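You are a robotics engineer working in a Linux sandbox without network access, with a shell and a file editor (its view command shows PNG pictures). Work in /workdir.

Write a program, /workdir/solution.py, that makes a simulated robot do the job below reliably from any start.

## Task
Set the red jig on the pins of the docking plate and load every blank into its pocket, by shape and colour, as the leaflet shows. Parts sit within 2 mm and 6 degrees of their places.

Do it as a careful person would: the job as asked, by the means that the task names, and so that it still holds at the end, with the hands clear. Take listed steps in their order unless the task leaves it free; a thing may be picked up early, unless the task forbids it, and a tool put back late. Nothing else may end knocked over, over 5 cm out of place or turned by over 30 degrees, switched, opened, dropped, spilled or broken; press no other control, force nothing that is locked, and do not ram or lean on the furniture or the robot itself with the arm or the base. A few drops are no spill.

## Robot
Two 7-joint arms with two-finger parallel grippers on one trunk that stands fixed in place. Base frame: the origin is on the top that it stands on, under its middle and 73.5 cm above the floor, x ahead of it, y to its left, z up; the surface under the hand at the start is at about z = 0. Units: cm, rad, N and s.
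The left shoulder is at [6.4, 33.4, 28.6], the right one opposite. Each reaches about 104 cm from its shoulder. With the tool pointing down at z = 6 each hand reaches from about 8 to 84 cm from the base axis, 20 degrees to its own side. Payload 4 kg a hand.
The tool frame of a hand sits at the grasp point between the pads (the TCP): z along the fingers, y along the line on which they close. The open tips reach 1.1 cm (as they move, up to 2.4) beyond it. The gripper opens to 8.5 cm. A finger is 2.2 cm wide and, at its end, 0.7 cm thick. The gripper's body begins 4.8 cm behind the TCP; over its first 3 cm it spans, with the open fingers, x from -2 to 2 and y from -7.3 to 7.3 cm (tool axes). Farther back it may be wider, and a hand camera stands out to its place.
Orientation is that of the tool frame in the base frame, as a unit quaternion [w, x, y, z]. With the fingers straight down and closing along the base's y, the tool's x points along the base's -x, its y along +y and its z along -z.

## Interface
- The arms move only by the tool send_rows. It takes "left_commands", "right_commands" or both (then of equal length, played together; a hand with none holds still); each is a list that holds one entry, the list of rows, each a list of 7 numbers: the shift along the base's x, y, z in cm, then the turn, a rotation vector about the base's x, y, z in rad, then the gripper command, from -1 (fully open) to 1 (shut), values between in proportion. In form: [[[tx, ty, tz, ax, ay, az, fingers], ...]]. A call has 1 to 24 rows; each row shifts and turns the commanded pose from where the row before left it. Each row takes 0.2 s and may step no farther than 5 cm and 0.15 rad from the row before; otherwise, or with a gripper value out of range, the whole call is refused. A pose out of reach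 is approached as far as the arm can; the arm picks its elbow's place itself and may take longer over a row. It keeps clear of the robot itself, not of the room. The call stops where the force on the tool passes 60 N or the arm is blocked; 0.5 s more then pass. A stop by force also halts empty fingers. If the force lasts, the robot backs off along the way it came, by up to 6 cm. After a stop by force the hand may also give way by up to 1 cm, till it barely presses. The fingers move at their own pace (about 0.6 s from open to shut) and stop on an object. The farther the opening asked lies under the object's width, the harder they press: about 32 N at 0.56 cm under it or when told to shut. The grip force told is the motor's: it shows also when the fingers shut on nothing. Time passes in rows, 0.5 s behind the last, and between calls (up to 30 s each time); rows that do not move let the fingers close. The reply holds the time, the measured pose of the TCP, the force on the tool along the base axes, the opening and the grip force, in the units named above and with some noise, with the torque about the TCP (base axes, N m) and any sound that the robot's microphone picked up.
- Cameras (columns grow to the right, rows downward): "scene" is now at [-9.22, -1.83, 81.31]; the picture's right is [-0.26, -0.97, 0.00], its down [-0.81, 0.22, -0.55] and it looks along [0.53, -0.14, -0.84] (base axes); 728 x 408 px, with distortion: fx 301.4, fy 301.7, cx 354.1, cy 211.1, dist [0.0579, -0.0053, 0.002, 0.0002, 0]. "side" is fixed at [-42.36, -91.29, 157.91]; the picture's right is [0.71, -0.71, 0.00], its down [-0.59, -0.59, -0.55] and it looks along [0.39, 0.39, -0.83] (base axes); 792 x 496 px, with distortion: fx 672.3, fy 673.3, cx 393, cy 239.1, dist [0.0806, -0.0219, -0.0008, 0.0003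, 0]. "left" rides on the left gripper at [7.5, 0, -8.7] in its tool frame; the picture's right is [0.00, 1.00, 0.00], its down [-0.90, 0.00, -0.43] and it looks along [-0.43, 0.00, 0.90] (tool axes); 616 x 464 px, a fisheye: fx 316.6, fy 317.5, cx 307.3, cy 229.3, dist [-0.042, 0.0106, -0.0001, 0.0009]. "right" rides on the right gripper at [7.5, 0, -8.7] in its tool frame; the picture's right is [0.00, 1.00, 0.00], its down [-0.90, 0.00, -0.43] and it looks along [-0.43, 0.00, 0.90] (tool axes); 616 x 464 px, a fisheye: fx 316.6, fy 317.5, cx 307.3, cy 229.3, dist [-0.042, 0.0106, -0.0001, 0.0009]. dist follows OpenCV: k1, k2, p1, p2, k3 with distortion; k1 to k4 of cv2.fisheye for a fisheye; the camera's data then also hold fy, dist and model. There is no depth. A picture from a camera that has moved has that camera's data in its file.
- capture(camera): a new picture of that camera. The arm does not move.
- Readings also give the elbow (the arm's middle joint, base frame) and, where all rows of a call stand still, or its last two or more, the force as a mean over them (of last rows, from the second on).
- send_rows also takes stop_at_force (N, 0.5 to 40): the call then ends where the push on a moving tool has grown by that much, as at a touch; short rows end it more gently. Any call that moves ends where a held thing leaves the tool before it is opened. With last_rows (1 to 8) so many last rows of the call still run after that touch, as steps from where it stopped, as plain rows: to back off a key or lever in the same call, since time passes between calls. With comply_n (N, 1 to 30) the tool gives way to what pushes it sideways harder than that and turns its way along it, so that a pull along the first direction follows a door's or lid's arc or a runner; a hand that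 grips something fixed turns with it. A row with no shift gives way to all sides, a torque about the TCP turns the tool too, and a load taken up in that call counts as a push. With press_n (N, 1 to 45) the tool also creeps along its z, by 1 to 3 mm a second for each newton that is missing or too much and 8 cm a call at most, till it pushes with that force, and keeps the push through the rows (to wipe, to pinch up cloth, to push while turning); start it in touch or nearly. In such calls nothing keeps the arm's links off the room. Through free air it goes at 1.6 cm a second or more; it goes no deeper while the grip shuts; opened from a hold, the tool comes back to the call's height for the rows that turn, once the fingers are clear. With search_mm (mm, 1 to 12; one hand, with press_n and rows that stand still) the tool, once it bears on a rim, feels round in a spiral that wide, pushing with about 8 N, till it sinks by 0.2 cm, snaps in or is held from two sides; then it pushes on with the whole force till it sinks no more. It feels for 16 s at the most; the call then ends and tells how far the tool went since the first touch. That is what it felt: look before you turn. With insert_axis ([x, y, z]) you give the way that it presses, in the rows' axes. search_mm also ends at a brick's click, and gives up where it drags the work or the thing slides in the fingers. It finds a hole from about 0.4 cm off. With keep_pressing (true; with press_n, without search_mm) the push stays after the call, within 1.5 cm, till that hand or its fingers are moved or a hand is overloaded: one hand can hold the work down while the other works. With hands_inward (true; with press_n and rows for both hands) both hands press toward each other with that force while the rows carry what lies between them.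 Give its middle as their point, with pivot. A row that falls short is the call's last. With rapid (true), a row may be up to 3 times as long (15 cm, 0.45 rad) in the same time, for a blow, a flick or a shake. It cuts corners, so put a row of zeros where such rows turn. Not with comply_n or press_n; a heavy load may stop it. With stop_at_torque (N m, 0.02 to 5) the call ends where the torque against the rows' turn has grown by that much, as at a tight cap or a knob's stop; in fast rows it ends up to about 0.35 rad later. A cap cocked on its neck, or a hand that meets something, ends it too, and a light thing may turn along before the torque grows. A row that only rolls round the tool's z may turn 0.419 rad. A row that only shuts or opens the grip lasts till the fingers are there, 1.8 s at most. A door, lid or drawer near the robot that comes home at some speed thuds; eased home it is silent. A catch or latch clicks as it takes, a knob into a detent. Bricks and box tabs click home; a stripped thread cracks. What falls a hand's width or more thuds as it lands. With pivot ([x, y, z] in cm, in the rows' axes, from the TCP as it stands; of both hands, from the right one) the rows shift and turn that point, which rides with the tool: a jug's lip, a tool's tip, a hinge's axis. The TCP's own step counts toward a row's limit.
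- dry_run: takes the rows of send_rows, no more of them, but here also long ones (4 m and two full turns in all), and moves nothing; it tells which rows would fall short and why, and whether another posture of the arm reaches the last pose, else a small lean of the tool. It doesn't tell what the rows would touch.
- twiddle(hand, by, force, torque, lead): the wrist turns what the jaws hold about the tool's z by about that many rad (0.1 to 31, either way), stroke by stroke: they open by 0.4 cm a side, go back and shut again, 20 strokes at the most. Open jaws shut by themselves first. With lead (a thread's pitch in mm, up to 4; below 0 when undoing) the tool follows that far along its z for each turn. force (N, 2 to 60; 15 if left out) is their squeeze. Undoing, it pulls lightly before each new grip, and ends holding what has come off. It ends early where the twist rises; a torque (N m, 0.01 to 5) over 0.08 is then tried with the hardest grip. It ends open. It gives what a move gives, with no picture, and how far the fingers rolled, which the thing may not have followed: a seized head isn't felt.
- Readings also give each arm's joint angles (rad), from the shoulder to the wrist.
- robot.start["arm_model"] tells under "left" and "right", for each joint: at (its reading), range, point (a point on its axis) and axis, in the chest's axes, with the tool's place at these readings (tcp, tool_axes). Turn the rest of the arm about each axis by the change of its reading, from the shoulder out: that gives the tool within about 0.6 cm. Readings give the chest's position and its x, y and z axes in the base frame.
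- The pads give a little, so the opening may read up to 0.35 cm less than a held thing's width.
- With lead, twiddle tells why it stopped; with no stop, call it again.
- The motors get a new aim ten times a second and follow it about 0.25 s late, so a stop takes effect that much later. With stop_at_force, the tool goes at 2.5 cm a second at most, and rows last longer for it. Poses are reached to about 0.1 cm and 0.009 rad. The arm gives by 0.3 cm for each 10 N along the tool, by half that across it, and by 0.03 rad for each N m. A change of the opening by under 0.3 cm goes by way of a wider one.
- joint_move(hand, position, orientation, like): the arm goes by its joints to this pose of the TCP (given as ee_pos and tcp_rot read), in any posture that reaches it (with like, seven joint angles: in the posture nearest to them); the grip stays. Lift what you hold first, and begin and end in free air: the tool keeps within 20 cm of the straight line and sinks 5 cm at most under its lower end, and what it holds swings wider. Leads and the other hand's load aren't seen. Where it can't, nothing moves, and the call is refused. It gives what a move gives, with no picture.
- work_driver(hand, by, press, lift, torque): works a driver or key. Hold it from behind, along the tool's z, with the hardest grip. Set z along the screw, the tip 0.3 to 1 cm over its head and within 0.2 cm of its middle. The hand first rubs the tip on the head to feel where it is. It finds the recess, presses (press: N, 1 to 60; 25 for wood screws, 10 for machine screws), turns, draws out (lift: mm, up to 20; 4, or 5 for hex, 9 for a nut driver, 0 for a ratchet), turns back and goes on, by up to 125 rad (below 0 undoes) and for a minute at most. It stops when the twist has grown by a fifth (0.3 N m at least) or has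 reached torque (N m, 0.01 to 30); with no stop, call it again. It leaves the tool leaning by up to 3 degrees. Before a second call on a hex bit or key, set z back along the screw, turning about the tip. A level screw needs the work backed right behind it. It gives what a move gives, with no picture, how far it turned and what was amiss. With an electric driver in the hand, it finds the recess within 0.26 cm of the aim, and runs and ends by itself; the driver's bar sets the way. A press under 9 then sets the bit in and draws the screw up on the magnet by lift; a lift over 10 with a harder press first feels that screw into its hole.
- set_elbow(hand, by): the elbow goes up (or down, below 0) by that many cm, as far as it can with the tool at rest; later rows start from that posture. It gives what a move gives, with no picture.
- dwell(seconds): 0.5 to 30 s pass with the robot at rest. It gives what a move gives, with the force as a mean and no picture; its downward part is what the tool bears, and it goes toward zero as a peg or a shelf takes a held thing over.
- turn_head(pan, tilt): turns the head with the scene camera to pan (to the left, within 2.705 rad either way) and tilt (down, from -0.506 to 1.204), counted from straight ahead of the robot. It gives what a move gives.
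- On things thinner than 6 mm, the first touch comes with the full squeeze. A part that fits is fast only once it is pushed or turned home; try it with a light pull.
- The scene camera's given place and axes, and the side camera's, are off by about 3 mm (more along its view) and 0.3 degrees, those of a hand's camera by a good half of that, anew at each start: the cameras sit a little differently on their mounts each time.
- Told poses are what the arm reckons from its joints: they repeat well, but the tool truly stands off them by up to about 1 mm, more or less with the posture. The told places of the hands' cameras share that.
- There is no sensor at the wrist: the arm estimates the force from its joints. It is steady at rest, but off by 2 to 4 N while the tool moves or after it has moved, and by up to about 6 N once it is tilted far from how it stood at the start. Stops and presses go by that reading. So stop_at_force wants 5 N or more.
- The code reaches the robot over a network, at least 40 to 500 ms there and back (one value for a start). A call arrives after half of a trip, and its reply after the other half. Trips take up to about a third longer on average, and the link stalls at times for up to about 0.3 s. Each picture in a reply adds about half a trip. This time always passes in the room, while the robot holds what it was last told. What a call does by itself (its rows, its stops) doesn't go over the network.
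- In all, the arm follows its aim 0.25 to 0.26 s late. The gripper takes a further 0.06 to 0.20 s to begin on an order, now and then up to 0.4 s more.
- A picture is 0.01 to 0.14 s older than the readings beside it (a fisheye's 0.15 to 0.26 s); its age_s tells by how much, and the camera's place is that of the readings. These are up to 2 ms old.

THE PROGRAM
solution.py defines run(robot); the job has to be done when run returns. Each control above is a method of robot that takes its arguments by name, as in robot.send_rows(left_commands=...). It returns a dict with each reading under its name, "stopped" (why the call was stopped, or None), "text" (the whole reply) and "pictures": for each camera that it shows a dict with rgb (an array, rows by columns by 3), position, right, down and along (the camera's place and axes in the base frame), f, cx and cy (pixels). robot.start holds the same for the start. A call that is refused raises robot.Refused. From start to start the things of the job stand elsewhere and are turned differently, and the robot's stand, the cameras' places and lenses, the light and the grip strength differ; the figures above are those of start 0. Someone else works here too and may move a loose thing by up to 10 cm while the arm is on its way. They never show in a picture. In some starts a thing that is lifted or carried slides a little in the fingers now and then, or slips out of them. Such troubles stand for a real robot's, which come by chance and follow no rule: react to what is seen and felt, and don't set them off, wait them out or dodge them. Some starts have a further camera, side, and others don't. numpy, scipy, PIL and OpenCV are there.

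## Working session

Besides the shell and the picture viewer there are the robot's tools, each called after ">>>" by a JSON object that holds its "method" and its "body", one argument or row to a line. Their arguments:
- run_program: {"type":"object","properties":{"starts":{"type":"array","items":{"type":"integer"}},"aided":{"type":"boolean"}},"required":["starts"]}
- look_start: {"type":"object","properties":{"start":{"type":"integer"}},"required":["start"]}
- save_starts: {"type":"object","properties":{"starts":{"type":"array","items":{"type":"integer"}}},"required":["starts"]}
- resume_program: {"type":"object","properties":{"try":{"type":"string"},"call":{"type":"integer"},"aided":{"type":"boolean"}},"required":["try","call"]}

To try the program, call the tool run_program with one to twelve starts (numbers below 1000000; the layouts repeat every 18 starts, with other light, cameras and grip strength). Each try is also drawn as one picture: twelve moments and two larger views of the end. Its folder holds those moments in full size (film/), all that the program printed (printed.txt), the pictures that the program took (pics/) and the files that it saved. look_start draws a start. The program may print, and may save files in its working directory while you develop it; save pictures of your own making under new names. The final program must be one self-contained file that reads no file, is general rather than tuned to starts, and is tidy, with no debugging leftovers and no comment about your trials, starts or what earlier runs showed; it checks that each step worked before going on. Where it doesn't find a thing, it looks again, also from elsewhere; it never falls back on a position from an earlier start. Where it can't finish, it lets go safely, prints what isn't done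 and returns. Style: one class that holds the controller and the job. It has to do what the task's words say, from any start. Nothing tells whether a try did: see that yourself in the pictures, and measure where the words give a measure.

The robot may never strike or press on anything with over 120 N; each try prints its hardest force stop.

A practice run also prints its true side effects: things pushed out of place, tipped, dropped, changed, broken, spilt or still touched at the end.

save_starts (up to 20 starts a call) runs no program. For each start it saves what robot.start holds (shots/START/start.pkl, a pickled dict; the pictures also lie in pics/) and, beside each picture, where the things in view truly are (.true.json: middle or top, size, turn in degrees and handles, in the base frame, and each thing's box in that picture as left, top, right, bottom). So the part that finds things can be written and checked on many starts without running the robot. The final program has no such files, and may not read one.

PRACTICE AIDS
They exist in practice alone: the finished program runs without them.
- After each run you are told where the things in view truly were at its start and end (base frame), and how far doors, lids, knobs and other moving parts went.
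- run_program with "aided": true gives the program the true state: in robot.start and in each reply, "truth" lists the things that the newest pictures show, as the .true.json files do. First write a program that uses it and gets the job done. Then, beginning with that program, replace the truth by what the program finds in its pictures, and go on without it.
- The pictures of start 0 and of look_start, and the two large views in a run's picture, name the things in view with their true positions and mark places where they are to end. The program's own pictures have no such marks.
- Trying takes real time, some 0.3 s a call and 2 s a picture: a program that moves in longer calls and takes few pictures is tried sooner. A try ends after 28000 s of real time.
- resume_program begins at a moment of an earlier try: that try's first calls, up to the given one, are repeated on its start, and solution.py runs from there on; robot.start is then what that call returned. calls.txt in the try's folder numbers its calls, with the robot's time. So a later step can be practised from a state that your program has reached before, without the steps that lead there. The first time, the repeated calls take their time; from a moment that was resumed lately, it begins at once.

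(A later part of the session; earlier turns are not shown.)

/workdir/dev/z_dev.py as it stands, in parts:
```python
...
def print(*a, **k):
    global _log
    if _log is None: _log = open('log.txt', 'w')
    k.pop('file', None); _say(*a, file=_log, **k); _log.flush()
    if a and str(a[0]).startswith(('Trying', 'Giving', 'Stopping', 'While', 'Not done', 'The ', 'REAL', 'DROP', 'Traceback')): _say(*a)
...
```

```bash
cd /workdir && cat src/c_vision.py src/d_blanks.py
```

```text
# ---------------------------------------------------------------- pictures

def make_view(picture):
    left, _, right = np.linalg.svd(np.array([picture["right"], picture["down"], picture["along"]]))
    rgb = np.asarray(picture["rgb"], np.float32)
    view = SimpleNamespace(
        rgb=rgb, place=np.array(picture["position"], float), axes=left @ right,
        focus=np.array([picture["f"], picture.get("fy", picture["f"])]),
        centre=np.array([picture["cx"], picture["cy"]]), dist=picture.get("dist", np.zeros(5)),
        fisheye=picture.get("model") == "fisheye", free=np.zeros(rgb.shape[:2], np.uint8))
    view.free[3:-3, 3:-3] = 1
    if view.fisheye:
        rows, columns = np.indices(view.free.shape)
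        view.free[np.hypot(columns - view.centre[0], rows - view.centre[1]) > 0.99 * view.focus[0]] = 0
    return view


def changed(view, **fields):
    return SimpleNamespace(**{**vars(view), **fields})


def remounted(view, mount):
    """The view of a camera that is shifted and turned a little on its mount."""
    return changed(view, place=view.place + mount[:3] @ view.axes,
                   axes=Rotation.from_rotvec(mount[3:]).as_matrix().T @ view.axes)


def project(view, points):
    local = (np.asarray(points) - view.place) @ view.axes.T
    k = view.dist
    if view.fisheye:
        radius = np.hypot(local[..., 0], local[..., 1]) + 1e-9
        angle = np.arctan2(radius, local[..., 2])
        bent = angle * np.polyval([k[3], k[2], k[1], k[0], 1], np.minimum(angle, 1.5) ** 2)
        return local[..., :2] * (bent / radius)[..., None] * view.focus + view.centre
    depth = np.maximum(local[..., 2], 1e-3)
    x, y = local[..., 0] / depth, local[..., 1] / depth
    square = x * x + y * y
    bend = np.polyval([k[4], k[1], k[0], 1], np.minimum(square, 4))
    return np.stack([x * bend + 2 * k[2] * x * y + k[3] * (square + 2 * x * x),
                     y * bend + 2 * k[3] * x * y + k[2] * (square + 2 * y * y)], -1) * view.focus + view.centre


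def sample(image, pixels, how=cv2.INTER_LINEAR):
    grid = np.clip(pixels, -9, 9999).astype(np.float32)
    values = cv2.remap(image, grid.reshape(grid.shape[0], -1, 2), None, how)
    return values.reshape(grid.shape[:-1] + image.shape[2:])


def in_sight(view, points):
    return sample(view.free, project(view, points), cv2.INTER_NEAREST) > 0


def without(view, bodies, margin=2):
    """The view with what convex bodies hide masked out."""
    hidden = np.zeros_like(view.free)
    for body in bodies:
        hull = cv2.convexHull(np.clip(project(view, body), -2000, 2000).round().astype(np.int32))
        cv2.fillConvexPoly(hidden, hull, 1)
    hidden = cv2.dilate(hidden, np.ones((2 * margin + 1, 2 * margin + 1), np.uint8))
    return changed(view, free=view.free * (1 - hidden))


def level_grid(centre, half, step):
    count = int(np.ceil(half / step))
    x, y = np.meshgrid(*2 * [np.arange(-count, count + 1) * step])
    return np.stack([x, y, 0 * x], axis=-1) + centre[:3]


def redness(rgb):
    return (rgb[..., 0] - np.maximum(rgb[..., 1], rgb[..., 2])) / (rgb[..., 0] + 20)


def edge_maps(view, grid, bins):
    """How sharp an edge crosses each point of a level grid (0 to 1), for each way it may face."""
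    pixels = project(view, grid)
    free = sample(view.free, pixels, cv2.INTER_NEAREST)
    patch = cv2.GaussianBlur(sample(view.rgb, pixels), (0, 0), 0.7)
    dy, dx = np.gradient(patch, axis=(0, 1))
    xx, xy, yy = (dx * dx).sum(axis=2), (dx * dy).sum(axis=2), (dy * dy).sum(axis=2)
    maps = np.empty((bins,) + free.shape, np.float32)
    for index in range(bins):
        cos, sin = float(np.cos(index * PI / bins)), float(np.sin(index * PI / bins))
        square = np.maximum(cos * cos * xx + 2 * cos * sin * xy + sin * sin * yy, 0)
        across, along = np.sqrt(square), np.sqrt(np.maximum(xx + yy - square, 0))
        shift = np.array([round(3 * sin), round(3 * cos)])
        beside = np.minimum(np.roll(across, shift, (0, 1)), np.roll(across, -shift, (0, 1)))
        sharp = np.maximum(across - 0.7 * beside - 1.2 * along, 0)
        maps[index] = free * sharp / (sharp + 5)
    return maps


def broad_edge_maps(view, centre, half, step):
    """Edge maps round a centre with the edges broadened, for a coarse search."""
    maps = edge_maps(view, level_grid(centre, half, step), 12)
    return np.array([cv2.dilate(layer, np.ones((2, 2), np.uint8)) for layer in maps])


def facing_edges(view, edges, pose, grow=0.0, silhouette=False):
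    """Points on a thing's edges, the ways that these run, and which of them the camera sees (or sees outlined)."""
    axes = axes_of(pose)
    normals = edges[:, 3:5] @ axes[:, :2].T
    points = edges[:, :3] @ axes.T + pose[:3] + grow * normals * (edges[:, 2:3] >= 0)
    towards = (view.place - points) / np.linalg.norm(view.place - points, axis=1, keepdims=True)
    side, face = (towards * normals).sum(axis=1) > 0.12, towards @ axes[:, 2] * edges[:, 5] > 0.05
    return points, edges[:, 3:5] @ [axes[:, 1], -axes[:, 0]], side ^ face if silhouette else side | face


def shift_scores(view, maps, centre, step, edges, pose, span):
    """How well a thing's edges lie on the edge maps round a centre, for each shift by up to so many cells."""
    windows = np.lib.stride_tricks.sliding_window_view(maps, 2 * span[::-1] + 1, axis=(1, 2))
    points, runs, seen = facing_edges(view, edges, pose)
    rays = points[seen] - view.place
    flat = view.place + rays * (centre[2] - view.place[2]) / rays[:, 2:]
    runs = runs[seen] - rays * runs[seen, 2:] / rays[:, 2:]
    cells = np.round((flat - centre[:3])[:, :2] / step).astype(int) + maps.shape[1] // 2 - span
    cells = np.clip(cells, 0, np.array(windows.shape[2:0:-1]) - 1)
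    ways = np.round(np.arctan2(runs[:, 0], -runs[:, 1]) * len(maps) / PI).astype(int) % len(maps)
    return windows[ways, cells[:, 1], cells[:, 0]].mean(axis=0)


def search_edges(sights, centre, step, edges, yaws, reach, stance=0.0):
    """The best score, and its pose, of a thing near a centre in pairs of a view and its edge maps."""
    span = np.broadcast_to(np.round(np.asarray(reach) / step).astype(int), 2)
    best = (-1.0, None)
    for yaw in yaws:
        pose = pose_of(*centre[:3], yaw) + stance
        scores = np.mean([shift_scores(view, maps, centre, step, edges, pose, span) for view, maps in sights], axis=0)
        row, column = np.unravel_index(scores.argmax(), scores.shape)
        if scores[row, column] > best[0]:
            best = (float(scores[row, column]), pose + pose_of(*(np.array([column, row]) - span) * step, 0))
    return best


def edge_offsets(view, pixels, normals, reach, into_red):
    """How far along its normal the nearest clear edge lies from each pixel, and its weight."""
    steps = np.arange(-reach - 1, reach + 1.01, 0.25)
    line = pixels[:, None] + steps[:, None] * normals[:, None]
    beside = normals[:, None, ::-1] * [-1, 1]
    profile = sum(sample(view.rgb, line + side * beside, cv2.INTER_CUBIC) for side in (-1, 0, 1)) / 3
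    slope = (profile[:, 6:] - profile[:, :-6]) / 1.5
    slope = slope[..., 0] - slope[..., 1] if into_red else np.linalg.norm(slope, axis=2)
    steps = steps[4:-4]
    before, here, after = slope[:, :-2], slope[:, 1:-1], slope[:, 2:]
    peaks = np.where((here >= before) & (here > after), here, 0)
    chosen = np.arange(len(pixels)), (peaks / (1 + (steps / reach) ** 2)).argmax(axis=1)
    bend = np.minimum(before[chosen] - 2 * here[chosen] + after[chosen], -1e-6)
    offsets = steps[chosen[1]] + 0.25 * np.clip((before[chosen] - after[chosen]) / (2 * bend), -0.5, 0.5)
    strength = np.maximum(peaks[chosen] - 2, 0)
    return offsets, strength / (strength + 6)


def fit_edges(views, edges, pose, freedom, reaches, into_red=False, silhouette=False, mount_freedom=0.0):
    """Refine a pose, and the camera's mount, till the thing's edges lie on those in the views.

    The freedoms are the expected errors of the first guess; the outline may also look a little
    too large or small. The result holds the pose, the mount's correction, the count and the share
    of the visible edge points that were met, and how closely they were met (0 to 1).
    """
    spread = np.concatenate([freedom, [0.04], np.broadcast_to(mount_freedom, 6)])
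    loose = np.flatnonzero(spread)
    first = np.concatenate([pose, np.zeros(7)])
    state = first.copy()

    def pixels_at(view, values, slide=0.0):
        points, runs, _ = facing_edges(view, edges, values[:6], values[6])
        return project(remounted(view, values[7:]), points + slide * runs)

    for reach in reaches:
        slopes, offsets, weights = [], [], []
        for view in views:
            pixels = pixels_at(view, state)
            normals = (pixels_at(view, state, 0.01) - pixels)[:, ::-1] * [-1, 1]
            normals /= np.linalg.norm(normals, axis=1, keepdims=True) + 1e-12
            seen = facing_edges(view, edges, state[:6], silhouette=silhouette)[2]
            seen &= sample(view.free, pixels, cv2.INTER_NEAREST) > 0
            if seen.any():
                found = edge_offsets(view, pixels[seen], normals[seen], reach, into_red)
                offsets.append(found[0])
                weights.append(found[1])
                moved = [pixels_at(view, state + 1e-4 * np.eye(13)[index]) for index in loose]
                slopes.append(((np.array(moved) - pixels) * normals).sum(axis=2).T[seen] / 1e-4)
        if not slopes:
            return SimpleNamespace(pose=first[:6], mount=first[7:], count=0, share=0.0, closeness=0.0)
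        slopes, offsets, weights = np.vstack(slopes), np.concatenate(offsets), np.concatenate(weights)
        change, prior = np.zeros(len(loose)), spread[loose] ** -2.0
        for _ in range(6):
            robust = weights / (1 + ((offsets - slopes @ change) / max(0.7, reach / 2)) ** 2) ** 2
            change = np.linalg.solve(slopes.T @ (slopes * robust[:, None]) + np.diag(prior),
                                     slopes.T @ (robust * offsets) + prior * (first - state)[loose])
        state[loose] += change
    misses = np.where(weights > 0.25, np.abs(offsets - slopes @ change), np.inf)
    return SimpleNamespace(pose=state[:6], mount=state[7:], count=int((misses < 0.9).sum()),
                           share=float((misses < 0.9).mean()), closeness=float(np.mean(1 / (1 + (misses / 0.6) ** 4))))


def spot_plate(view, centre, reach):
    """The docking plate's rough pose within reach of a centre, and how well it matches."""
    centre = np.array([*centre[:2], PLATE_HEIGHT])
    maps = broad_edge_maps(view, centre, reach + 19, 0.3)
    return search_edges([(view, maps)], centre, 0.3, outline(PLATE, 1.0), np.radians(np.arange(-134, -45, 2)), reach)


def spot_jig(view, centre, reach):
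    """The jig's rough pose within reach of a centre, and how well it matches."""
    step = float(np.clip(np.linalg.norm(view.place - centre[:3]) / view.focus[0], 0.2, 0.3))
    maps = broad_edge_maps(view, centre, reach + 17, step)
    return search_edges([(view, maps)], centre, step, jig_edges(0.8), np.radians(np.arange(0, 360, 2)), reach)


def spot_leaflet(view, plate):
    """The leaflet's pose behind the plate, by its red pictures and white margins, and the match."""
    red = [(x + dx, y + dy) for x, y in SHEET_PICTURES for dx in (-2.8, 0, 2.8) for dy in (-2, 0, 2)]
    white = [(x, y) for x in (-20, -10, 0, 10, 20) for y in (1, 3, 6, 9, 12, 16, 19, 22)]
    white += [(x, y) for x in (-15, -5, 5, 15) for y in (0.8, 14.2)]
    around = [(x, -1.2) for x in range(-20, 21, 4)] + [(x, y) for x in (-22.2, 22.2) for y in (1, 4, 7)]
    points = sheet_points(*np.array(red + white + around, float).T)
    tint = np.minimum(redness(view.rgb) - np.median(redness(view.rgb)), 0.25) / 0.25
    light = view.rgb.min(axis=2) / 255
    best = (-1.0, placed([(0, 22)], plate)[0].tolist()[:2] + [plate[3]])
    for half, step, turns in ((24, 1.0, np.arange(-20, 21, 4)), (1.5, 0.25, np.arange(-3, 3.1, 0.5))):
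        x, y, yaw = best[1]
        shifts = level_grid(np.array([x, y, 0]), half, step).reshape(-1, 1, 3)
        for turn in yaw + np.radians(turns):
            pixels = project(view, placed(points, pose_of(0, 0, 0, turn)) + shifts)
            tints, lights = sample(tint, pixels), sample(light, pixels)
            sheet = slice(len(red), len(red) + len(white))
            scores = (tints[:, :len(red)].mean(axis=1) - np.abs(tints[:, sheet]).mean(axis=1)
                      + lights[:, sheet].mean(axis=1) - lights[:, sheet.stop:].mean(axis=1))
            if scores.max() > best[0]:
                best = (float(scores.max()), [*shifts[scores.argmax(), 0, :2], turn])
    return best[0], pose_of(*best[1][:2], 0, best[1][2])


def ring_votes(view, grid, step):
    """How well edges close round each point of a level grid at about a blank's size (0 to 1)."""
    maps, votes = edge_maps(view, grid, 8), []
    size = int(np.ceil(2.3 / step))
    for index in range(16):
        way = np.array([np.cos(index * PI / 8), np.sin(index * PI / 8)])
        kernel = np.zeros((2 * size + 1, 2 * size + 1), np.uint8)
        for radius, aside in product(np.arange(1.2, 2.05, step / 2), np.arange(-0.4, 0.41, step / 2)):
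            column, row = np.round((radius * way + aside * way[::-1] * [-1, 1]) / step).astype(int) + size
            kernel[row, column] = 1
        votes.append(cv2.dilate(maps[index % 8], kernel, borderValue=0))
    return cv2.GaussianBlur(np.mean(votes, axis=0), (0, 0), 0.25 / step)


def peaks_of(grid, values, size, least):
    """The points of a grid whose values are the highest within so many cells, best first."""
    peaks = (values == cv2.dilate(values, np.ones((2 * size + 1, 2 * size + 1), np.uint8))) & (values > least)
    return list(grid[peaks][np.argsort(-values[peaks])])


def blank_spots(view):
    """Places at which a blank may lie on the table, best first."""
    above = view.place[2] - BLANK_HEIGHT
    step = float(np.clip(1.3 * above / view.focus[0], 0.12, 0.25))
    grid = level_grid(np.array([*view.place[:2], BLANK_HEIGHT]), min(1.7 * above + 3, 90), step)
    seen = np.argwhere(in_sight(view, grid[::8, ::8])) * 8
    if not len(seen):
        return []
    grid = grid[seen[:, 0].min():seen[:, 0].max() + 1, seen[:, 1].min():seen[:, 1].max() + 1]
    return peaks_of(grid, ring_votes(view, grid, step), int(np.ceil(2.3 / step)), 0.25)


def blank_colours(view, polygon, pose):
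    """What a blank's top, its whole body and the ground round it look like."""
    inside = np.vstack([outline(polygon, 0.3)[:, :2] * share for share in (0.2, 0.5, 0.8)])
    points, _, seen = facing_edges(view, outline(polygon, 0.2, -0.6, -0.05, face=0), pose)
    top = sample(view.rgb, project(view, placed(inside, pose)))
    body = np.vstack([top, sample(view.rgb, project(view, np.vstack([points[seen], pose[:3]])))])
    ring = pose[:3] + np.column_stack([regular(32, 3.0), np.full(32, -0.8)])
    ground = sample(view.rgb, project(view, ring[in_sight(view, ring) | (np.arange(32) == 0)]))
    return top, body, ground


def colour_doubts(top, body, ground, on_table=True):
    """For each kind of blank, how much the colours speak against it (0 to 1)."""
    def doubt(value, sure, never):
        return float(np.clip((value - sure) / (never - sure), 0, 1))

    tinted = np.ptp(ground, axis=1) > 0.25 * (ground.max(axis=1) + 20)
    pink = np.log(np.median(top, axis=0) + 15) @ [1, -2, 1]
    other = max(doubt(pink, 0.27, 0.5), doubt(tinted.mean(), 0.25, 0.55) * on_table)
    ground = np.median(ground, axis=0) + 15
    cast = np.clip(ground / ground.mean(), 0.85, 1.15) if tinted.mean() < 0.25 else 1.0
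    top, body = (top + 15) / cast, (body + 15) / cast
    warmth = np.log(body[:, :2].mean(axis=1) / body[:, 2])
    warm, cold = np.percentile(warmth, 95), -np.percentile(warmth, 15)
    light = np.log(np.median(top.mean(axis=1)) / ground.mean())
    dark = np.log(np.percentile(body.mean(axis=1), 8) / ground.mean())
    doubts = {
        "white": [doubt(abs(np.median(warmth)), 0.18, 0.4), doubt(light, 0.05, -0.3)],
        "blue": [doubt(cold, 0.3, 0.1)],
        "yellow": [doubt(warm, 0.25, -0.05), doubt(light, -0.1, -0.5) * on_table],
        "gold": [doubt(warm, 0.6, 0.2)],
        "black": [doubt(abs(np.median(warmth)), 0.22, 0.45), doubt(dark, -0.7, -0.2)],
        "beech": [doubt(warm, 0.15, -0.15), doubt(np.median(warmth), 0.55, 0.85), doubt(light, -0.2, -0.7) * on_table],
    }
    return {kind: max(other, *doubts[kind]) for kind in doubts}


def doubts_in(views, kind, pose):
    """How much the colours in each view speak against a blank of this kind at a pose, on any ground."""
    colours = [blank_colours(view, SHAPES[kind].outline, pose) for view in views if in_sight(view, [pose[:3]]).all()]
    return [colour_doubts(*seen, on_table=False)[kind] for seen in colours] or [1.0]


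def pixel_size(view, point):
    """How much of a level face at a point one pixel covers."""
    return np.linalg.norm(view.place - point) ** 1.5 / (view.place[2] - point[2]) ** 0.5 / view.focus[0]


def turns_of(shape):
    return np.arange(0, 2 * PI / shape.repeats - 1e-6, PI / 30 if shape is not ROUND else PI)


def identify_blank(view, spot, reach=0.7):
    """The blank that best explains the picture at a spot: its kind, pose and score."""
    pixel = pixel_size(view, spot)
    step = float(np.clip(pixel, 0.05, 0.2))
    maps = edge_maps(view, level_grid(spot, reach + 5, step), 18)
    matches = []
    for shape in (NAME, HEXAGON, ROUND, SHIELD):
        edges = blank_edges(shape)
        score, pose = search_edges([(view, maps)], spot, step, edges, turns_of(shape), reach)
        fit = fit_edges([view], edges, pose, [0.2, 0.2, 0, 0.1 * (shape is not ROUND), 0, 0], (2, 1.5))
        doubts = colour_doubts(*blank_colours(view, shape.outline, fit.pose))
        matches += [SimpleNamespace(kind=kind, pose=fit.pose, pixel=pixel,
                                    score=(score + fit.closeness - doubts[kind]) / 2)
                    for kind in BLANKS if BLANKS[kind] is shape]
    return max(matches, key=lambda match: match.score)


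def fallen_spots(views, near):
    """Places round a point, at any height, at which several views agree that a blank may lie; best first."""
    grids = [level_grid(np.array([*near[:2], height]), 17, 0.15) for height in np.arange(BLANK_HEIGHT, 4.3, 0.4)]
    votes = np.array([np.mean([ring_votes(view, grid, 0.15) for view in views], axis=0) for grid in grids])
    grid = np.take_along_axis(np.array(grids), votes.argmax(axis=0)[None, ..., None], axis=0)[0]
    return peaks_of(grid, votes.max(axis=0), 6, 0.15)


def fallen_fits(views, kind, spot):
    """Fits of a blank near a spot: level, leaning, standing on its sides, and upside down where that matters."""
    shape, edges = SHAPES[kind], blank_edges(SHAPES[kind])
    sights = [(view, broad_edge_maps(view, spot, 8, 0.1)) for view in views]

    def fitted(pose, turn, lean, mirror=1):
        return fit_edges(views, edges * [mirror, 1, 1, mirror, 1, 1], pose, [0.3, 0.3, 0.3, turn, lean, lean],
                         (9, 6, 4, 3, 2), silhouette=kind == "black")

    found = [search_edges([sight], spot, 0.1, edges, turns_of(shape), 1.0) for sight in sights]
    for turn in max(found, key=lambda pair: pair[0])[1][3] + np.array((0, PI) if shape.repeats == 1 else (0,)):
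        for lean in [(0, 0), *regular(6, 0.35)]:
            yield fitted(pose_of(*spot, turn, *lean), 0.15 * (shape is not ROUND), 0.2 if any(lean) else 0.02)
        if shape is NAME:
            fit = fitted(pose_of(*spot, turn), 0.15, 0.02, mirror=-1)
            yield changed(fit, pose=combined(fit.pose, pose_of(0, 0, -BLANK_HEIGHT, 0, 0, PI)))
    for (way, height), ground in product(shape.sides, (0, PLATE_HEIGHT, PLATE_HEIGHT + JIG_HEIGHT)):
        stance = pose_of(0, 0, ground + height - spot[2], 0, -way, PI / 2)
        yield fitted(search_edges(sights, spot, 0.1, edges, np.arange(0, 2 * PI, PI / 15), 2.0, stance)[1], 0.15, 0.02)


def trace_blank(views, kind, near, solids):
    """A blank of a known kind near a place and outside the solids, however it lies; or None."""
    def clear(pose, under):
        return all(solid_gap(body, placed([(0, 0, -under)], pose)).item() > 0 for body in solids)

    best = None
    spots = (spot for spot in fallen_spots(views, near)
             if clear(pose_of(*spot), 0.35) and min(doubts_in(views, kind, pose_of(*spot))) < 0.9)
    for fit in (fit for spot in islice(spots, 10) for fit in fallen_fits(views, kind, spot)):
        pose = resting(fit.pose, RESTING_HEIGHTS, 0.25)
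        score = fit.closeness * min(fit.count / 80, 1) - min(doubts_in(views, kind, pose)) / 2
        score -= 0.3 * min(np.hypot(*axes_of(pose)[:2, 2]), 0.3)
        if score > (best.score if best else LIKELY) and clear(pose, 0.65) and body_of(kind, pose)[:, 2].min() > -0.4:
            best = SimpleNamespace(kind=kind, pose=pose, score=score, pixel=0.0)
    return best


def perched(blank):
    """Whether a loose blank lies otherwise than flat on the table."""
    return blank.pose[2] > BLANK_HEIGHT + 0.2 or axes_of(blank.pose)[2, 2] < 0.5


def fit_held_blank(view, kind, pose, hand):
    """A held blank as it is seen; it may lie a little off along the fingers' width, or have slid down."""
    shape, fits = SHAPES[kind], []
    for shift, slide in product((0, -0.15, 0.15), (0, 0.3, 0.55)):
        guess = raised(pose, -slide) + pose_of(*shift * axes_of(hand)[:, 0])
        freedom = [0.1, 0.1, 0.08 if slide else 0.04, 0.01 * (shape is not ROUND), 0, 0]
        fit = fit_edges([view], blank_edges(shape, 0.1), guess, freedom, (6, 3, 2))
        fits.append((fit.share - 0.2 * (slide > 0) - 0.1 * abs(shift), fit))
    return max(fits, key=lambda pair: pair[0])[1]
```

```bash
cd /workdir && cat dev/z_dev.py dev/sub.py; nproc
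```

```text
# ======== development wrapper (never in the final program)
import pickle as _pk, time as _tm, sys as _sys, traceback as _tb
np.set_printoptions(precision=2, suppress=True, linewidth=220)
_LIMIT = 2400
_DROP = 0.08
_JIGDROP = 0.2
_STAND = 0.34
_fits = []
_fit_edges = fit_edges
def fit_edges(views, edges, pose, *a, **k):
    r = _fit_edges(views, edges, pose, *a, **k); r.first = pose; _fits.append(r); del _fits[:-12]; return r
_held = []
_fit_held = fit_held_blank
def fit_held_blank(view, kind, pose, hand):
    _held[:] = [_fit_held(view, kind, pose, hand), pose]; return _held[0]
def _drop_row(s, j, rows):
    track = np.array(j.readings[j.hand + '_ee_pos']) + np.cumsum(rows, axis=0)[:, :3]
    over = np.flatnonzero(polygon_gap(PLATE, seen_from(j.plate, track)) < -1.0)
    if j.load.kind != 'jig' and len(over) and s.rng.random() < 0.6: return int(np.clip(over[0] - s.rng.integers(0, 2), 2, len(rows) - 4))
    return int(s.rng.uniform(0.5, 0.95) * (len(rows) - 3))
class _Proxy:
    def __init__(s, robot):
        s.r = robot; s.Refused = robot.Refused; s.n = 0; s.job = None; s.truth = robot.start.get('truth'); s.caps = []; s.t0 = _tm.time(); s.dry = 0; s.rng = np.random.default_rng(int(abs(sum(robot.start['right_ee_pos']) * 1000) + np.asarray(robot.start['pictures']['scene']['rgb'])[::7, ::7].sum()))
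        s.start = {k: v for k, v in robot.start.items() if k != 'truth'}
    def __getattr__(s, name):
        f = getattr(s.r, name)
        def call(**k):
            if _tm.time() - s.t0 > _LIMIT: raise SystemExit('out of real time')
            j = s.job; h = j.hand
            st = [fr.name for fr in _tb.extract_stack()[:-1] if fr.name not in ('run', 'call', '<module>', 'wrapped', '<listcomp>')][-5:]
            drop = name == 'send_rows' and j.load and j.load.place is not None and 'grip' in st and 'follow' in st and len(k[h + '_commands'][0]) > 8 and s.rng.random() < (_JIGDROP if j.load.kind == 'jig' else _DROP)
            if drop:
                rows = [list(x) for x in k[h + '_commands'][0]]; i = _drop_row(s, j, rows); rows = rows[:i + 4]
                for x in rows[i:]: x[6] = 1 - 2 * (j.load.width + 2.0) / FULL_OPENING
                f(**{h + '_commands': [rows]}); s.n += 1; print('DROP', j.load.kind, i, len(k[h + '_commands'][0]))
                k = {h + '_commands': [[[0.0] * 6 + rows[-1][6:]]]}
            r = f(**k); s.n += 1
            if r.get('truth') is not None and name == 'capture': s.truth = r['truth']
            if name == 'capture':
                s.caps.append(dict(n=s.n, cam=k['camera'], stack=st, truth=r.get('truth'), pose=j.pose(), width=j.width(), mount=j.mounts.get(h), plate=j.plate, leaflet=j.leaflet,
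                                   jig=j.jig and j.jig.pose.copy(), seated={i: (b.kind, b.pose) for i, b in j.seated.items()}, loose=[(b.kind, b.pose) for b in j.loose],
                                   load=j.load and (j.load.kind, j.load_pose()), astray=j.astray and (j.astray.kind, j.astray.pose), pic={a: b for a, b in r['pictures'][k['camera']].items() if a != 'rgb'}))
                cv2.imwrite('c%04d.png' % s.n, np.asarray(r['pictures'][k['camera']]['rgb'])[:, :, ::-1]); _pk.dump(s.caps, open('caps.pkl', 'wb'))
                print(f'  [{s.n}] capture', k['camera'], '/'.join(st))
            elif name == 'dry_run':
                if 'fall short' in r['text']: print(f'  [{s.n}] dry', r['text'][:150])
            else:
                j0 = j.readings; j.readings = r; p = j.pose(); j.readings = j0
                rows = k.get(h + '_commands', [[]])[0]
                print(f'  [{s.n}] t{r["time_s"]:.0f}/{_tm.time()-s.t0:.0f} {"/".join(st[-4:])} {name if name != "send_rows" else ""}', h[0], len(rows), np.array2string(p, precision=3), 'w', r[h + '_grip_width'], 'F', r[h + '_contact_force'], 'q', np.array2string(np.array(r[h + '_joint angles']), precision=1), (r['stopped'] or '')[:200], r['text'].split('\n')[0][:200] if 'search_mm' in k else '')
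            return {a: b for a, b in r.items() if a != 'truth'}
        return call
def _true(px, kind, pose):
    T = [t for t in (px.truth or []) if t['name'].startswith('red jig' if kind == 'jig' else kind) and ('blank' in t['name'] or kind == 'jig')]
    if not T: return ''
    t = min(T, key=lambda t: np.hypot(*(np.array(t['centre'][:2]) - pose[:2])))
    c = placed([(0, 0, 0.7 if kind == 'jig' else -0.7)], pose)[0]
    return f"TRUE-est {np.array(t['centre']) - c} yaw {np.degrees(wrap(np.radians(t['yaw']) - pose[3], 2 * PI / SHAPES[kind].repeats)):.1f} tilt {t['tilt']}"
def _stand_up(job, index, rng):
    global grips_of
    kind = POCKETS[index][0]; orig = grips_of; plans = job.plans; target = job.target_of(index)
    holds, widths, costs, alike = orig(kind)
    grips_of = lambda k: (holds, widths, costs + 100 * (np.abs(np.abs(holds[:, 5]) - 0.78) > 0.01) + 100 * (holds[:, 2] < 0.1), alike)
    job.plans = lambda thing, target: [changed(q, place=None, hold=combined(inverse(thing.pose), q.pick)) for q in plans(thing, target) if abs(q.pick[5]) > 0.7]
    try: job.take(kind, target)
    finally: grips_of = orig; del job.plans
    job.load.hold[5] *= -1; job.load.hold[2] = -0.2
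    job.set_down(target); b = job.astray
    print('DROP stood', kind, b.pose)
    job.astray = SimpleNamespace(kind=kind, pose=b.pose + pose_of(*rng.uniform(-3, 3, 2), 2))
_trace = trace_blank
_wrong = [1]
def trace_blank(views, kind, near, solids):
    b = _trace(views, kind, near, solids)
    if _STAND and b and kind == 'white' and _wrong and abs(axes_of(b.pose)[2, 2]) < 0.3:
        _wrong.pop(); c = placed([(0, 0, -1.4)], b.pose)[0]; b.pose = pose_of(*c, b.pose[3] + PI, *b.pose[4:]); print('DROP reversed')
    return b
_log = None
_say = print
def print(*a, **k):
    global _log
    if _log is None: _log = open('log.txt', 'w')
    k.pop('file', None); _say(*a, file=_log, **k); _log.flush()
    if a and str(a[0]).startswith(('Trying', 'Giving', 'Stopping', 'While', 'Not done', 'The ', 'REAL', 'DROP', 'Traceback')): _say(*a)
def run(robot):
    px = _Proxy(robot); job = JigLoader(px); px.job = job
    def hook(name, after):
        f = getattr(job, name)
        def wrapped(*a, **k):
            r = None
            try:
                r = f(*a, **k); return r
            finally:
                try: after(r, *a)
                except Exception as e: print('   hook error', name, repr(e))
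        setattr(job, name, wrapped)
    hook('find_fixtures', lambda r: print('FIXTURES', job.plate, job.leaflet))
    hook('calibrate', lambda r: print('CALIB', job.hand, np.array2string(job.mounts[job.hand], precision=4), np.array2string(job.jig.pose, precision=3), _true(px, 'jig', job.jig.pose)))
    hook('measure_plate', lambda r: print('PLATE', np.array2string(job.plate, precision=3), job.leaflet))
    hook('note_blanks', lambda r, *v: print('MAP', ' '.join(f'{b.kind}({b.pose[0]:.0f},{b.pose[1]:.0f}){b.score:.2f}' for b in job.loose)))
    hook('choose', lambda r, *a: print('PLAN', r and (r.kind, r.hand, round(float(r.cost), 1), r.width, r.pick, r.place, _true(px, r.kind, r.thing.pose))))
    def aim(r, i):
        if i is None: print('AIM jig', np.array2string(job.load.hold, precision=3), _true(px, 'jig', job.load_pose()))
        else:
            jig = _fits[-10]; fit = _held[0]; pose = _held[1]
            print('AIM', i, job.load.kind, 'jig', np.array2string((jig.pose - job.jig.pose)[:4], precision=3), jig.count, '%.2f' % jig.share, 'blank', np.array2string(combined(inverse(pose), fit.pose)[:4], precision=3), fit.count, '%.2f' % fit.share, _true(px, job.load.kind, pose))
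    hook('aim', aim)
    hook('lower', lambda r, p, o: print('LOWER %.2f' % r, (job.pose() - p)[:2]))
    hook('sits_in_pocket', lambda r, i, v: print('SEAT', i, POCKETS[i][0], r, '%.2f %d' % (_fits[-1].share, _fits[-1].count), _fits[-1].pose - _fits[-1].first, _true(px, POCKETS[i][0], job.target_of(i))))
    hook('find_astray', lambda r: print('ASTRAY', [(b.kind, b.pose, round(b.score, 2), _true(px, b.kind, b.pose)) for b in job.loose if b.pixel == 0], job.jig.pose))
    bring = job.bring; stood = set()
    def bring2(index):
        if index is not None and index not in stood and not job.done(index) and not job.load and not job.astray and px.rng.random() < _STAND * (3 if index == 0 else 1):
            try: _stand_up(job, index, px.rng)
            except (RuntimeError, LookupError) as e: print('DROP stand failed', e)
        stood.add(index); return bring(index)
    job.bring = bring2
    try: job.run()
    except BaseException: print(_tb.format_exc())
    import resource
    print('REAL %.0f s, calls %d, cpu %.0f, mem %.0f MB' % (_tm.time() - px.t0, px.n, _tm.process_time(), resource.getrusage(0).ru_maxrss / 1024))
def sub(p,*pairs):
    s=open(p).read()
    for a,b in pairs:
        assert s.count(a)==1,(p,a,s.count(a)); s=s.replace(a,b)
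    open(p,'w').write(s)
2
```

```bash
cd /workdir && grep -n "\[1[67][0-9]\]" runs/014_start13/log.txt | cut -c1-260 | head -50; python - <<'E'
import re,glob
import numpy as np
for f in sorted(glob.glob('runs/01*/log.txt')):
    q=[]
    for l in open(f):
        m=re.search(r" q \[([^\]]*)\]",l)
        if m: q.append([float(x) for x in m.group(1).split()])
    q=np.array(q)
    if len(q): print(f,len(q),'min q6',q[:,5].min(),'n<0.3',(q[:,5]<0.3).sum(),'max|q5|',np.abs(q[:,4]).max(), 'max|q3|',np.abs(q[:,2]).max())
E
```

```text
170:  [160] t406/384 set_down/release/move/send  r 8 [ 47.556 -20.847   4.584   1.723   0.005   0.779] w 3.27 F [-4.5, 2.3, 1.7] q [ 1.3  1.2  1.1  1.6 -0.3  1.1 -1.8]  
171:  [161] t408/384 find_astray/rise/move/send  r 5 [ 47.512 -20.815   9.031   1.723   0.006   0.778] w 3.27 F [-3.7, 2.3, 2.0] q [ 1.3  1.1  1.1  1.6 -0.2  1.1 -1.8]  
172:  [162] t410/386 bring/find_astray/set_fingers/send  r 2 [ 47.506 -20.837   9.014   1.723   0.005   0.779] w 8.51 F [-3.2, 1.6, 1.2] q [ 1.3  1.1  1.1  1.6 -0.2  1.1 -1.8]  
173:  [163] t413/388 look_round/look_at/travel/raise_elbow set_elbow r 0 [ 47.496 -20.827   9.024   1.723   0.005   0.779] w 8.51 F [-3.5, 2.0, 1.0] q [ 0.9  0.8  0.2  1.6  0.5  1.2 -2.4]  
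174:  [165] t416/389 travel/follow/move/send  r 10 [ 47.953 -23.103  12.01    1.585  -0.001   0.001] w 8.51 F [-3.4, 2.6, 3.3] q [ 0.2  0.5 -0.   1.8  0.   0.9 -1.8]  
175:  [166] capture right bring/find_astray/look_round/look_at/capture
176:  [168] t422/394 travel/follow/move/send  r 17 [ 47.937 -23.111  12.03   -2.897   0.003  -0.006] w 8.51 F [-2.6, 0.6, 0.9] q [-0.1  0.5 -0.5  1.8  0.3  0.9 -0.3]  
177:  [169] capture right bring/find_astray/look_round/look_at/capture
178:  [171] t427/399 travel/follow/move/send  r 17 [ 47.934 -23.121  12.02   -1.098  -0.      0.004] w 8.51 F [-3.2, 0.4, -0.2] q [-0.4  0.7 -1.   1.8  0.7  1.   1.2]  
179:  [172] capture right bring/find_astray/look_round/look_at/capture
184:  [173] t440/417 bring/take/choose/raise_elbow set_elbow r 0 [ 47.954 -23.101  12.03   -1.098  -0.      0.004] w 8.51 F [-4.6, -0.3, 1.3] q [-0.   0.5 -0.3  1.8  0.2  0.9  1.6]  
186:  [175] t448/423 take/follow/move/send  r 24 [ 47.822 -25.083   4.578   1.597  -0.003  -0.751] w 3.76 F [-3.8, -1.4, 0.3] q [-0.1  0.9  0.4  1.9  2.1 -1.2  2.8]  
187:  [176] t449/424 take/follow/move/send  r 3 [ 48.346 -25.714   4.112   1.719  -0.001  -0.784] w 3.76 F [-2.8, -1.7, 0.6] q [-0.1  0.9  0.4  1.7  2.1 -1.3  2.8]  
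188:  [177] capture right bring2/bring/take/observe/capture
190:  [179] t454/428 take/grip/move/send  r 11 [ 47.832 -22.502   1.135   1.719  -0.     -0.786] w 3.76 F [-4.6, -2.9, 1.0] q [-0.1  1.   0.3  1.8  2.1 -1.2  2.8]  
runs/012_start10/log.txt 246 min q6 0.4 n<0.3 0 max|q5| 0.9 max|q3| 1.7
runs/012_start11/log.txt 65 min q6 0.3 n<0.3 0 max|q5| 0.4 max|q3| 0.8
runs/012_start4/log.txt 198 min q6 0.2 n<0.3 8 max|q5| 2.0 max|q3| 1.0
runs/012_start6/log.txt 144 min q6 0.1 n<0.3 9 max|q5| 1.1 max|q3| 1.0
runs/012_start7/log.txt 270 min q6 0.1 n<0.3 6 max|q5| 1.0 max|q3| 1.3
runs/012_start8/log.txt 417 min q6 0.1 n<0.3 7 max|q5| 1.0 max|q3| 1.7
runs/013_start10/log.txt 712 min q6 -0.1 n<0.3 14 max|q5| 1.3 max|q3| 1.5
runs/013_start11/log.txt 740 min q6 0.2 n<0.3 6 max|q5| 1.0 max|q3| 1.6
runs/013_start13/log.txt 720 min q6 0.0 n<0.3 8 max|q5| 1.8 max|q3| 1.7
runs/013_start14/log.txt 193 min q6 0.1 n<0.3 5 max|q5| 1.5 max|q3| 1.5
runs/013_start15/log.txt 763 min q6 -1.8 n<0.3 59 max|q5| 3.1 max|q3| 2.2
runs/014_start11/log.txt 446 min q6 0.1 n<0.3 6 max|q5| 1.6 max|q3| 3.1
runs/014_start13/log.txt 544 min q6 -1.7 n<0.3 93 max|q5| 3.1 max|q3| 1.8
runs/014_start15/log.txt 552 min q6 -0.1 n<0.3 14 max|q5| 2.1 max|q3| 1.6
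```

```bash
cd /workdir && python - <<'E'
import re,glob
import numpy as np
for f in sorted(glob.glob('runs/01[23]*/log.txt')):
    print(f)
    n=0
    for l in open(f):
        m=re.search(r" q \[([^\]]*)\]",l)
        if m:
            q=[float(x) for x in m.group(1).split()]
            if q[5]<0.3 and n<9:
                n+=1; print('   ',re.sub(r' F \[.*?\]','',l.strip())[:190])
E
```

```text
runs/012_start10/log.txt
runs/012_start11/log.txt
runs/012_start4/log.txt
    [27] t56/64 take/grip/move/send  l 24 [29.857 41.279  1.5   -1.872  0.003  0.   ] w 4.15 q [-0.2  0.5  0.2  2.5 -0.5  0.2 -0.4]
    [28] t58/67 take/grip/set_fingers/send  l 2 [29.827 41.269  1.47  -1.872  0.003  0.   ] w 1.75 q [-0.2  0.5  0.2  2.5 -0.5  0.2 -0.4]
    [96] t199/269 take/grip/move/send  r 11 [ 27.78  -17.71    0.68    2.344   0.      0.   ] w 3.75 q [ 0.7  0.5  0.1  2.4 -0.4  0.2 -1. ]
    [97] t201/270 take/grip/set_fingers/send  r 2 [ 27.767 -17.714   0.67    2.344  -0.001  -0.003] w 2.6 q [ 0.7  0.5  0.1  2.4 -0.4  0.2 -1. ]
    [241] t468/668 take/grip/move/send  r 11 [14.055 -8.951  0.67   0.524  0.001  0.002] w 4.0 q [ 1.1  0.5 -0.2  2.5  0.7  0.2  1.7]
    [242] t470/670 take/grip/set_fingers/send  r 2 [14.06  -8.95   0.67   0.524  0.     0.   ] w 2.8 q [ 1.1  0.5 -0.2  2.5  0.7  0.2  1.7]
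    [286] t550/774 take/grip/move/send  r 11 [26.845 -4.53   1.143  0.357 -0.004 -0.168] w 3.75 q [1.1 0.6 0.1 2.3 0.5 0.2 2. ]
    [287] t551/777 take/grip/set_fingers/send  r 2 [26.885 -4.529  1.153  0.359 -0.004 -0.168] w 2.6 q [1.1 0.6 0.1 2.3 0.5 0.2 2. ]
runs/012_start6/log.txt
    [51] t98/126 take/grip/move/send  r 11 [ 34.794 -28.717   0.69   -1.504   0.001  -0.007] w 3.84 q [ 0.1  0.5 -0.   2.4  0.1  0.2  1.4]
    [52] t99/128 take/grip/set_fingers/send  r 2 [ 34.794 -28.717   0.71   -1.504   0.001  -0.007] w 2.64 q [ 0.1  0.5 -0.   2.4  0.1  0.2  1.4]
    [88] t161/220 take/grip/move/send  r 11 [20.185 -7.336  0.69   2.867 -0.002  0.002] w 3.8 q [ 1.   0.5 -0.1  2.4  0.2  0.2 -1.5]
    [89] t163/222 take/grip/set_fingers/send  r 2 [20.167 -7.323  0.72   2.867 -0.001 -0.006] w 2.6 q [ 1.   0.6 -0.1  2.4  0.2  0.2 -1.5]
    [124] t222/314 take/grip/move/send  r 11 [ 30.995 -41.463   0.66    2.446   0.006   0.002] w 4.0 q [-0.3  0.5 -0.   2.4  0.1  0.2 -0.5]
    [125] t223/316 take/grip/set_fingers/send  r 2 [ 31.022 -41.449   0.63    2.447  -0.      0.006] w 2.81 q [-0.3  0.5 -0.   2.5  0.1  0.2 -0.4]
    [238] t414/590 grip/follow/move/send  r 19 [27.88   3.815  4.485  1.569 -0.004 -0.351] w 2.6 q [ 0.8  0.5 -0.1  2.2 -1.   0.2 -1.5]
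    [240] t417/595 put/lower/move/send  r 10 [27.857  3.915  2.305  1.571  0.001 -0.351] w 2.6 q [ 0.7  0.6 -0.2  2.2 -1.1  0.1 -1.4]
    [241] t419/599 put/release/set_fingers/send  r 2 [27.857  3.885  2.294  1.57   0.002 -0.351] w 3.28 q [ 0.7  0.6 -0.2  2.2 -1.1  0.1 -1.4]
runs/012_start7/log.txt
    [179] t314/407 take/grip/move/send  r 11 [11.884 -8.35   0.7   -0.138 -0.004 -0.002] w 4.06 q [ 1.2  0.5 -0.2  2.5  0.7  0.2  1. ]
    [180] t316/409 take/grip/set_fingers/send  r 2 [11.874 -8.345  0.68  -0.138 -0.002 -0.002] w 2.81 q [ 1.2  0.5 -0.2  2.5  0.7  0.2  1. ]
    [412] t707/885 take/grip/move/send  r 11 [ 32.076 -30.825   0.66   -3.142   0.002  -0.006] w 4.02 q [ 0.1  0.5  0.   2.5 -0.1  0.2 -0. ]
    [413] t708/886 take/grip/set_fingers/send  r 2 [ 32.066 -30.825   0.65    3.14    0.002  -0.006] w 2.81 q [ 0.1  0.5  0.   2.5 -0.1  0.2 -0. ]
    [455] t778/976 take/grip/move/send  r 11 [29.363 -9.389  0.902 -1.567  0.002  0.166] w 4.06 q [ 0.5  0.6 -0.2  2.3 -0.1  0.1  1. ]
    [456] t779/977 take/grip/set_fingers/send  r 2 [29.343 -9.349  0.892 -1.568  0.002  0.166] w 2.81 q [ 0.5  0.6 -0.2  2.3 -0.1  0.1  1. ]
runs/012_start8/log.txt
    [70] t131/166 take/grip/move/send  r 11 [ 27.993 -13.754   0.64   -2.41   -0.001   0.003] w 3.84 q [ 0.7  0.5  0.   2.4 -0.1  0.2  0.1]
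    [71] t132/168 take/grip/set_fingers/send  r 2 [ 27.983 -13.754   0.65   -2.41   -0.001   0.003] w 2.6 q [ 0.7  0.5  0.   2.4 -0.1  0.2  0.1]
    [387] t636/832 take/grip/move/send  r 11 [ 28.451 -20.408   0.7    -0.528  -0.001   0.004] w 4.0 q [ 0.4  0.5 -0.1  2.5  0.4  0.2  1.7]
    [388] t637/833 take/grip/set_fingers/send  r 2 [ 28.465 -20.409   0.72   -0.528  -0.001   0.002] w 2.81 q [ 0.4  0.5 -0.1  2.5  0.4  0.2  1.7]
    [446] t726/947 take/follow/move/send  r 15 [32.384 -5.258  5.42  -2.549 -0.239  0.17 ] w 3.84 q [ 0.3  0.5 -0.4  2.2 -0.1  0.2  0.1]
    [449] t730/951 take/grip/move/send  r 11 [32.424 -4.028  1.16  -2.549 -0.239  0.17 ] w 3.84 q [ 0.4  0.6 -0.4  2.2 -0.1  0.1  0. ]
    [450] t731/953 take/grip/set_fingers/send  r 2 [32.404 -4.038  1.15  -2.549 -0.239  0.17 ] w 2.6 q [ 0.4  0.6 -0.4  2.3 -0.1  0.1  0. ]
runs/013_start10/log.txt
    [60] t141/164 carry/follow/move/send  r 16 [ 47.449 -19.523   3.401  -0.605   0.002  -0.778] w 2.59 q [1.5 1.  0.9 2.2 0.3 0.1 1.3]
    [61] t144/169 set_down/lower/move/send  r 13 [ 47.518 -19.563   1.103  -0.605  -0.     -0.785] w 2.59 q [1.5 1.1 0.9 2.2 0.3 0.1 1.3] stopped in row 13 (right hand): the force on the tool ch
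    [62] t146/170 set_down/release/set_fingers/send  r 2 [ 47.508 -19.553   1.093  -0.605  -0.     -0.785] w 3.27 q [1.5 1.1 0.9 2.2 0.3 0.1 1.3]
    [63] t148/172 set_down/release/move/send  r 7 [ 44.908 -17.813   4.183  -0.605  -0.     -0.785] w 3.27 q [1.6 1.  0.9 2.2 0.3 0.2 1.3]
    [596] t1730/2065 take/grip/move/send  r 11 [ 31.717 -40.218   0.63    2.081  -0.005  -0.003] w 3.97 q [-0.4  0.5 -0.2  2.4  0.4  0.2 -1.2]
    [597] t1731/2066 take/grip/set_fingers/send  r 2 [ 31.73  -40.234   0.66    2.08   -0.007  -0.004] w 2.81 q [-0.4  0.5 -0.2  2.4  0.4  0.2 -1.2]
    [695] t1942/2314 take/grip/move/send  r 11 [ 31.518 -30.775   0.73   -1.052   0.002  -0.003] w 3.97 q [ 0.1  0.5  0.1  2.5 -0.2  0.1  2.2]
    [696] t1944/2315 take/grip/set_fingers/send  r 2 [ 31.528 -30.785   0.72   -1.052   0.002  -0.003] w 2.83 q [ 0.1  0.5  0.1  2.5 -0.2  0.1  2.2]
    [995] t2630/3005 grip/follow/move/send  l 20 [27.747  8.725  4.685  1.571  0.001  0.351] w 2.59 q [ 0.1  0.5 -0.6  2.5 -0.1  0.   1.1]
runs/013_start11/log.txt
    [178] t378/483 take/grip/move/send  r 11 [ 34.817 -27.696   0.71    1.761  -0.003   0.003] w 3.96 q [ 0.3  0.5  0.1  2.4 -0.2  0.2 -1.3]
    [179] t380/484 take/grip/set_fingers/send  r 2 [ 34.807 -27.696   0.73    1.763  -0.003   0.003] w 2.81 q [ 0.3  0.5  0.1  2.4 -0.2  0.2 -1.3]
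    [219] t465/587 take/grip/move/send  r 11 [ 25.796 -12.456   0.93   -2.741   0.002  -0.002] w 4.4 q [ 0.8  0.5 -0.1  2.4  0.1  0.2 -0.6]
    [220] t467/589 take/grip/set_fingers/send  r 2 [ 25.786 -12.466   0.95   -2.747   0.002  -0.002] w 3.25 q [ 0.8  0.5 -0.1  2.4  0.1  0.2 -0.6]
    [437] t909/1044 take/grip/move/send  r 11 [ 22.327 -14.47    0.94    0.267  -0.004   0.003] w 4.0 q [ 0.7  0.5 -0.2  2.5  0.6  0.2  1.9]
    [438] t910/1046 take/grip/set_fingers/send  r 2 [ 22.321 -14.469   0.93    0.275  -0.004   0.001] w 2.81 q [ 0.7  0.5 -0.2  2.5  0.6  0.2  1.9]
runs/013_start13/log.txt
    [92] t212/253 grip/follow/move/send  r 17 [44.338 15.285  4.774 -1.577 -0.001  0.779] w 2.61 q [ 0.1  1.1 -0.8  1.8  0.1  0.1  1. ]
    [94] t216/261 put/lower/move/send  r 11 [44.227 15.304  2.573 -1.575 -0.     0.779] w 2.61 q [ 0.1  1.1 -0.8  1.8  0.1  0.   1. ] stopped in row 11 (right hand): the force on the tool change
    [95] t218/263 put/release/set_fingers/send  r 2 [44.214 15.302  2.571 -1.575 -0.002  0.777] w 3.27 q [ 0.1  1.1 -0.8  1.8  0.1  0.   1. ]
    [96] t221/266 put/release/move/send  r 8 [44.247 12.194  5.783 -1.575 -0.     0.779] w 3.27 q [-0.   1.  -0.9  1.9  0.1  0.1  1. ]
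    [584] t1569/1927 take/grip/move/send  r 11 [ 31.461 -22.51    0.68   -3.116   0.004  -0.004] w 3.99 q [ 0.4  0.5  0.   2.4 -0.1  0.2 -0.3]
    [585] t1571/1928 take/grip/set_fingers/send  r 2 [ 31.481 -22.495   0.71   -3.116   0.002  -0.004] w 2.81 q [ 0.4  0.5  0.   2.4 -0.1  0.2 -0.3]
    [593] t1587/1943 take/follow/move/send  r 10 [46.086 -8.772  4.79   2.782 -0.002  0.777] w 3.99 q [ 1.7  1.   1.   2.1  0.1  0.2 -1.6]
    [733] t1879/2196 take/follow/move/send  r 24 [37.276 -9.814  8.034  3.041 -0.002  0.512] w 4.03 q [ 1.8  0.7  1.1  2.4 -1.   0.2 -0. ]
runs/013_start14/log.txt
    [134] t258/379 take/follow/move/send  r 20 [ 65.985 -35.805   4.838   2.388   0.002   0.782] w 4.01 q [ 0.8  1.   0.9  1.9  0.2  0.1 -1.3]
    [224] t421/583 take/grip/move/send  r 11 [ 23.921 -11.09    0.64   -2.099   0.006  -0.001] w 4.01 q [ 0.8  0.5 -0.1  2.4  0.2  0.2 -0. ]
    [225] t422/584 take/grip/set_fingers/send  r 2 [ 23.931 -11.07    0.66   -2.099   0.006  -0.001] w 2.83 q [ 0.8  0.5 -0.1  2.4  0.2  0.2 -0. ]
    [268] t494/664 take/grip/move/send  r 11 [ 30.332 -23.533   0.7     2.62   -0.001  -0.004] w 4.01 q [ 0.5  0.5  0.2  2.5 -0.6  0.2 -0.2]
    [269] t495/665 take/grip/set_fingers/send  r 2 [ 30.322 -23.543   0.7     2.618  -0.001  -0.004] w 2.83 q [ 0.5  0.5  0.2  2.5 -0.6  0.2 -0.2]
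runs/013_start15/log.txt
    [23] t43/55 take/grip/move/send  l 24 [31.992 26.758  1.43   1.799  0.007 -0.005] w 4.16 q [ 0.3  0.5  0.   2.4 -0.1  0.2  1.2]
    [24] t45/58 take/grip/set_fingers/send  l 2 [31.952 26.748  1.46   1.799  0.007 -0.005] w 1.76 q [ 0.3  0.5  0.   2.4 -0.1  0.2  1.2]
    [81] t151/197 carry/follow/move/send  r 16 [ 38.891 -57.248   3.472  -1.489   0.003  -0.772] w 2.59 q [ 0.6  1.   1.   2.3  0.3 -0.   1.3]
    [82] t154/201 set_down/lower/move/send  r 13 [ 38.831 -57.273   1.136  -1.499   0.001  -0.775] w 2.59 q [ 0.6  1.1  0.9  2.3  0.3 -0.1  1.3] stopped in row 12 (right hand): the force on the 
    [83] t156/203 set_down/release/set_fingers/send  r 2 [ 38.841 -57.263   1.126  -1.499   0.001  -0.775] w 3.26 q [ 0.6  1.1  0.9  2.3  0.3 -0.1  1.3]
    [84] t158/205 set_down/release/move/send  r 8 [ 38.581 -54.163   4.256  -1.499   0.001  -0.775] w 3.26 q [0.7 1.  1.  2.3 0.3 0.1 1.3]
    [85] t160/206 find_astray/rise/move/send  r 6 [ 38.541 -54.173   8.946  -1.499   0.001  -0.775] w 3.26 q [0.8 0.8 1.  2.3 0.4 0.2 1.3]
    [86] t162/207 bring/find_astray/set_fingers/send  r 2 [ 38.573 -54.168   8.941  -1.497  -0.006  -0.771] w 8.51 q [0.8 0.8 1.  2.3 0.4 0.2 1.3]
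    [101] t197/255 take/follow/move/send  r 23 [ 38.73  -54.234   4.138  -1.491  -0.003  -0.793] w 3.84 q [ 0.7  1.   1.   2.3 -2.9 -0.1 -1.8]
```

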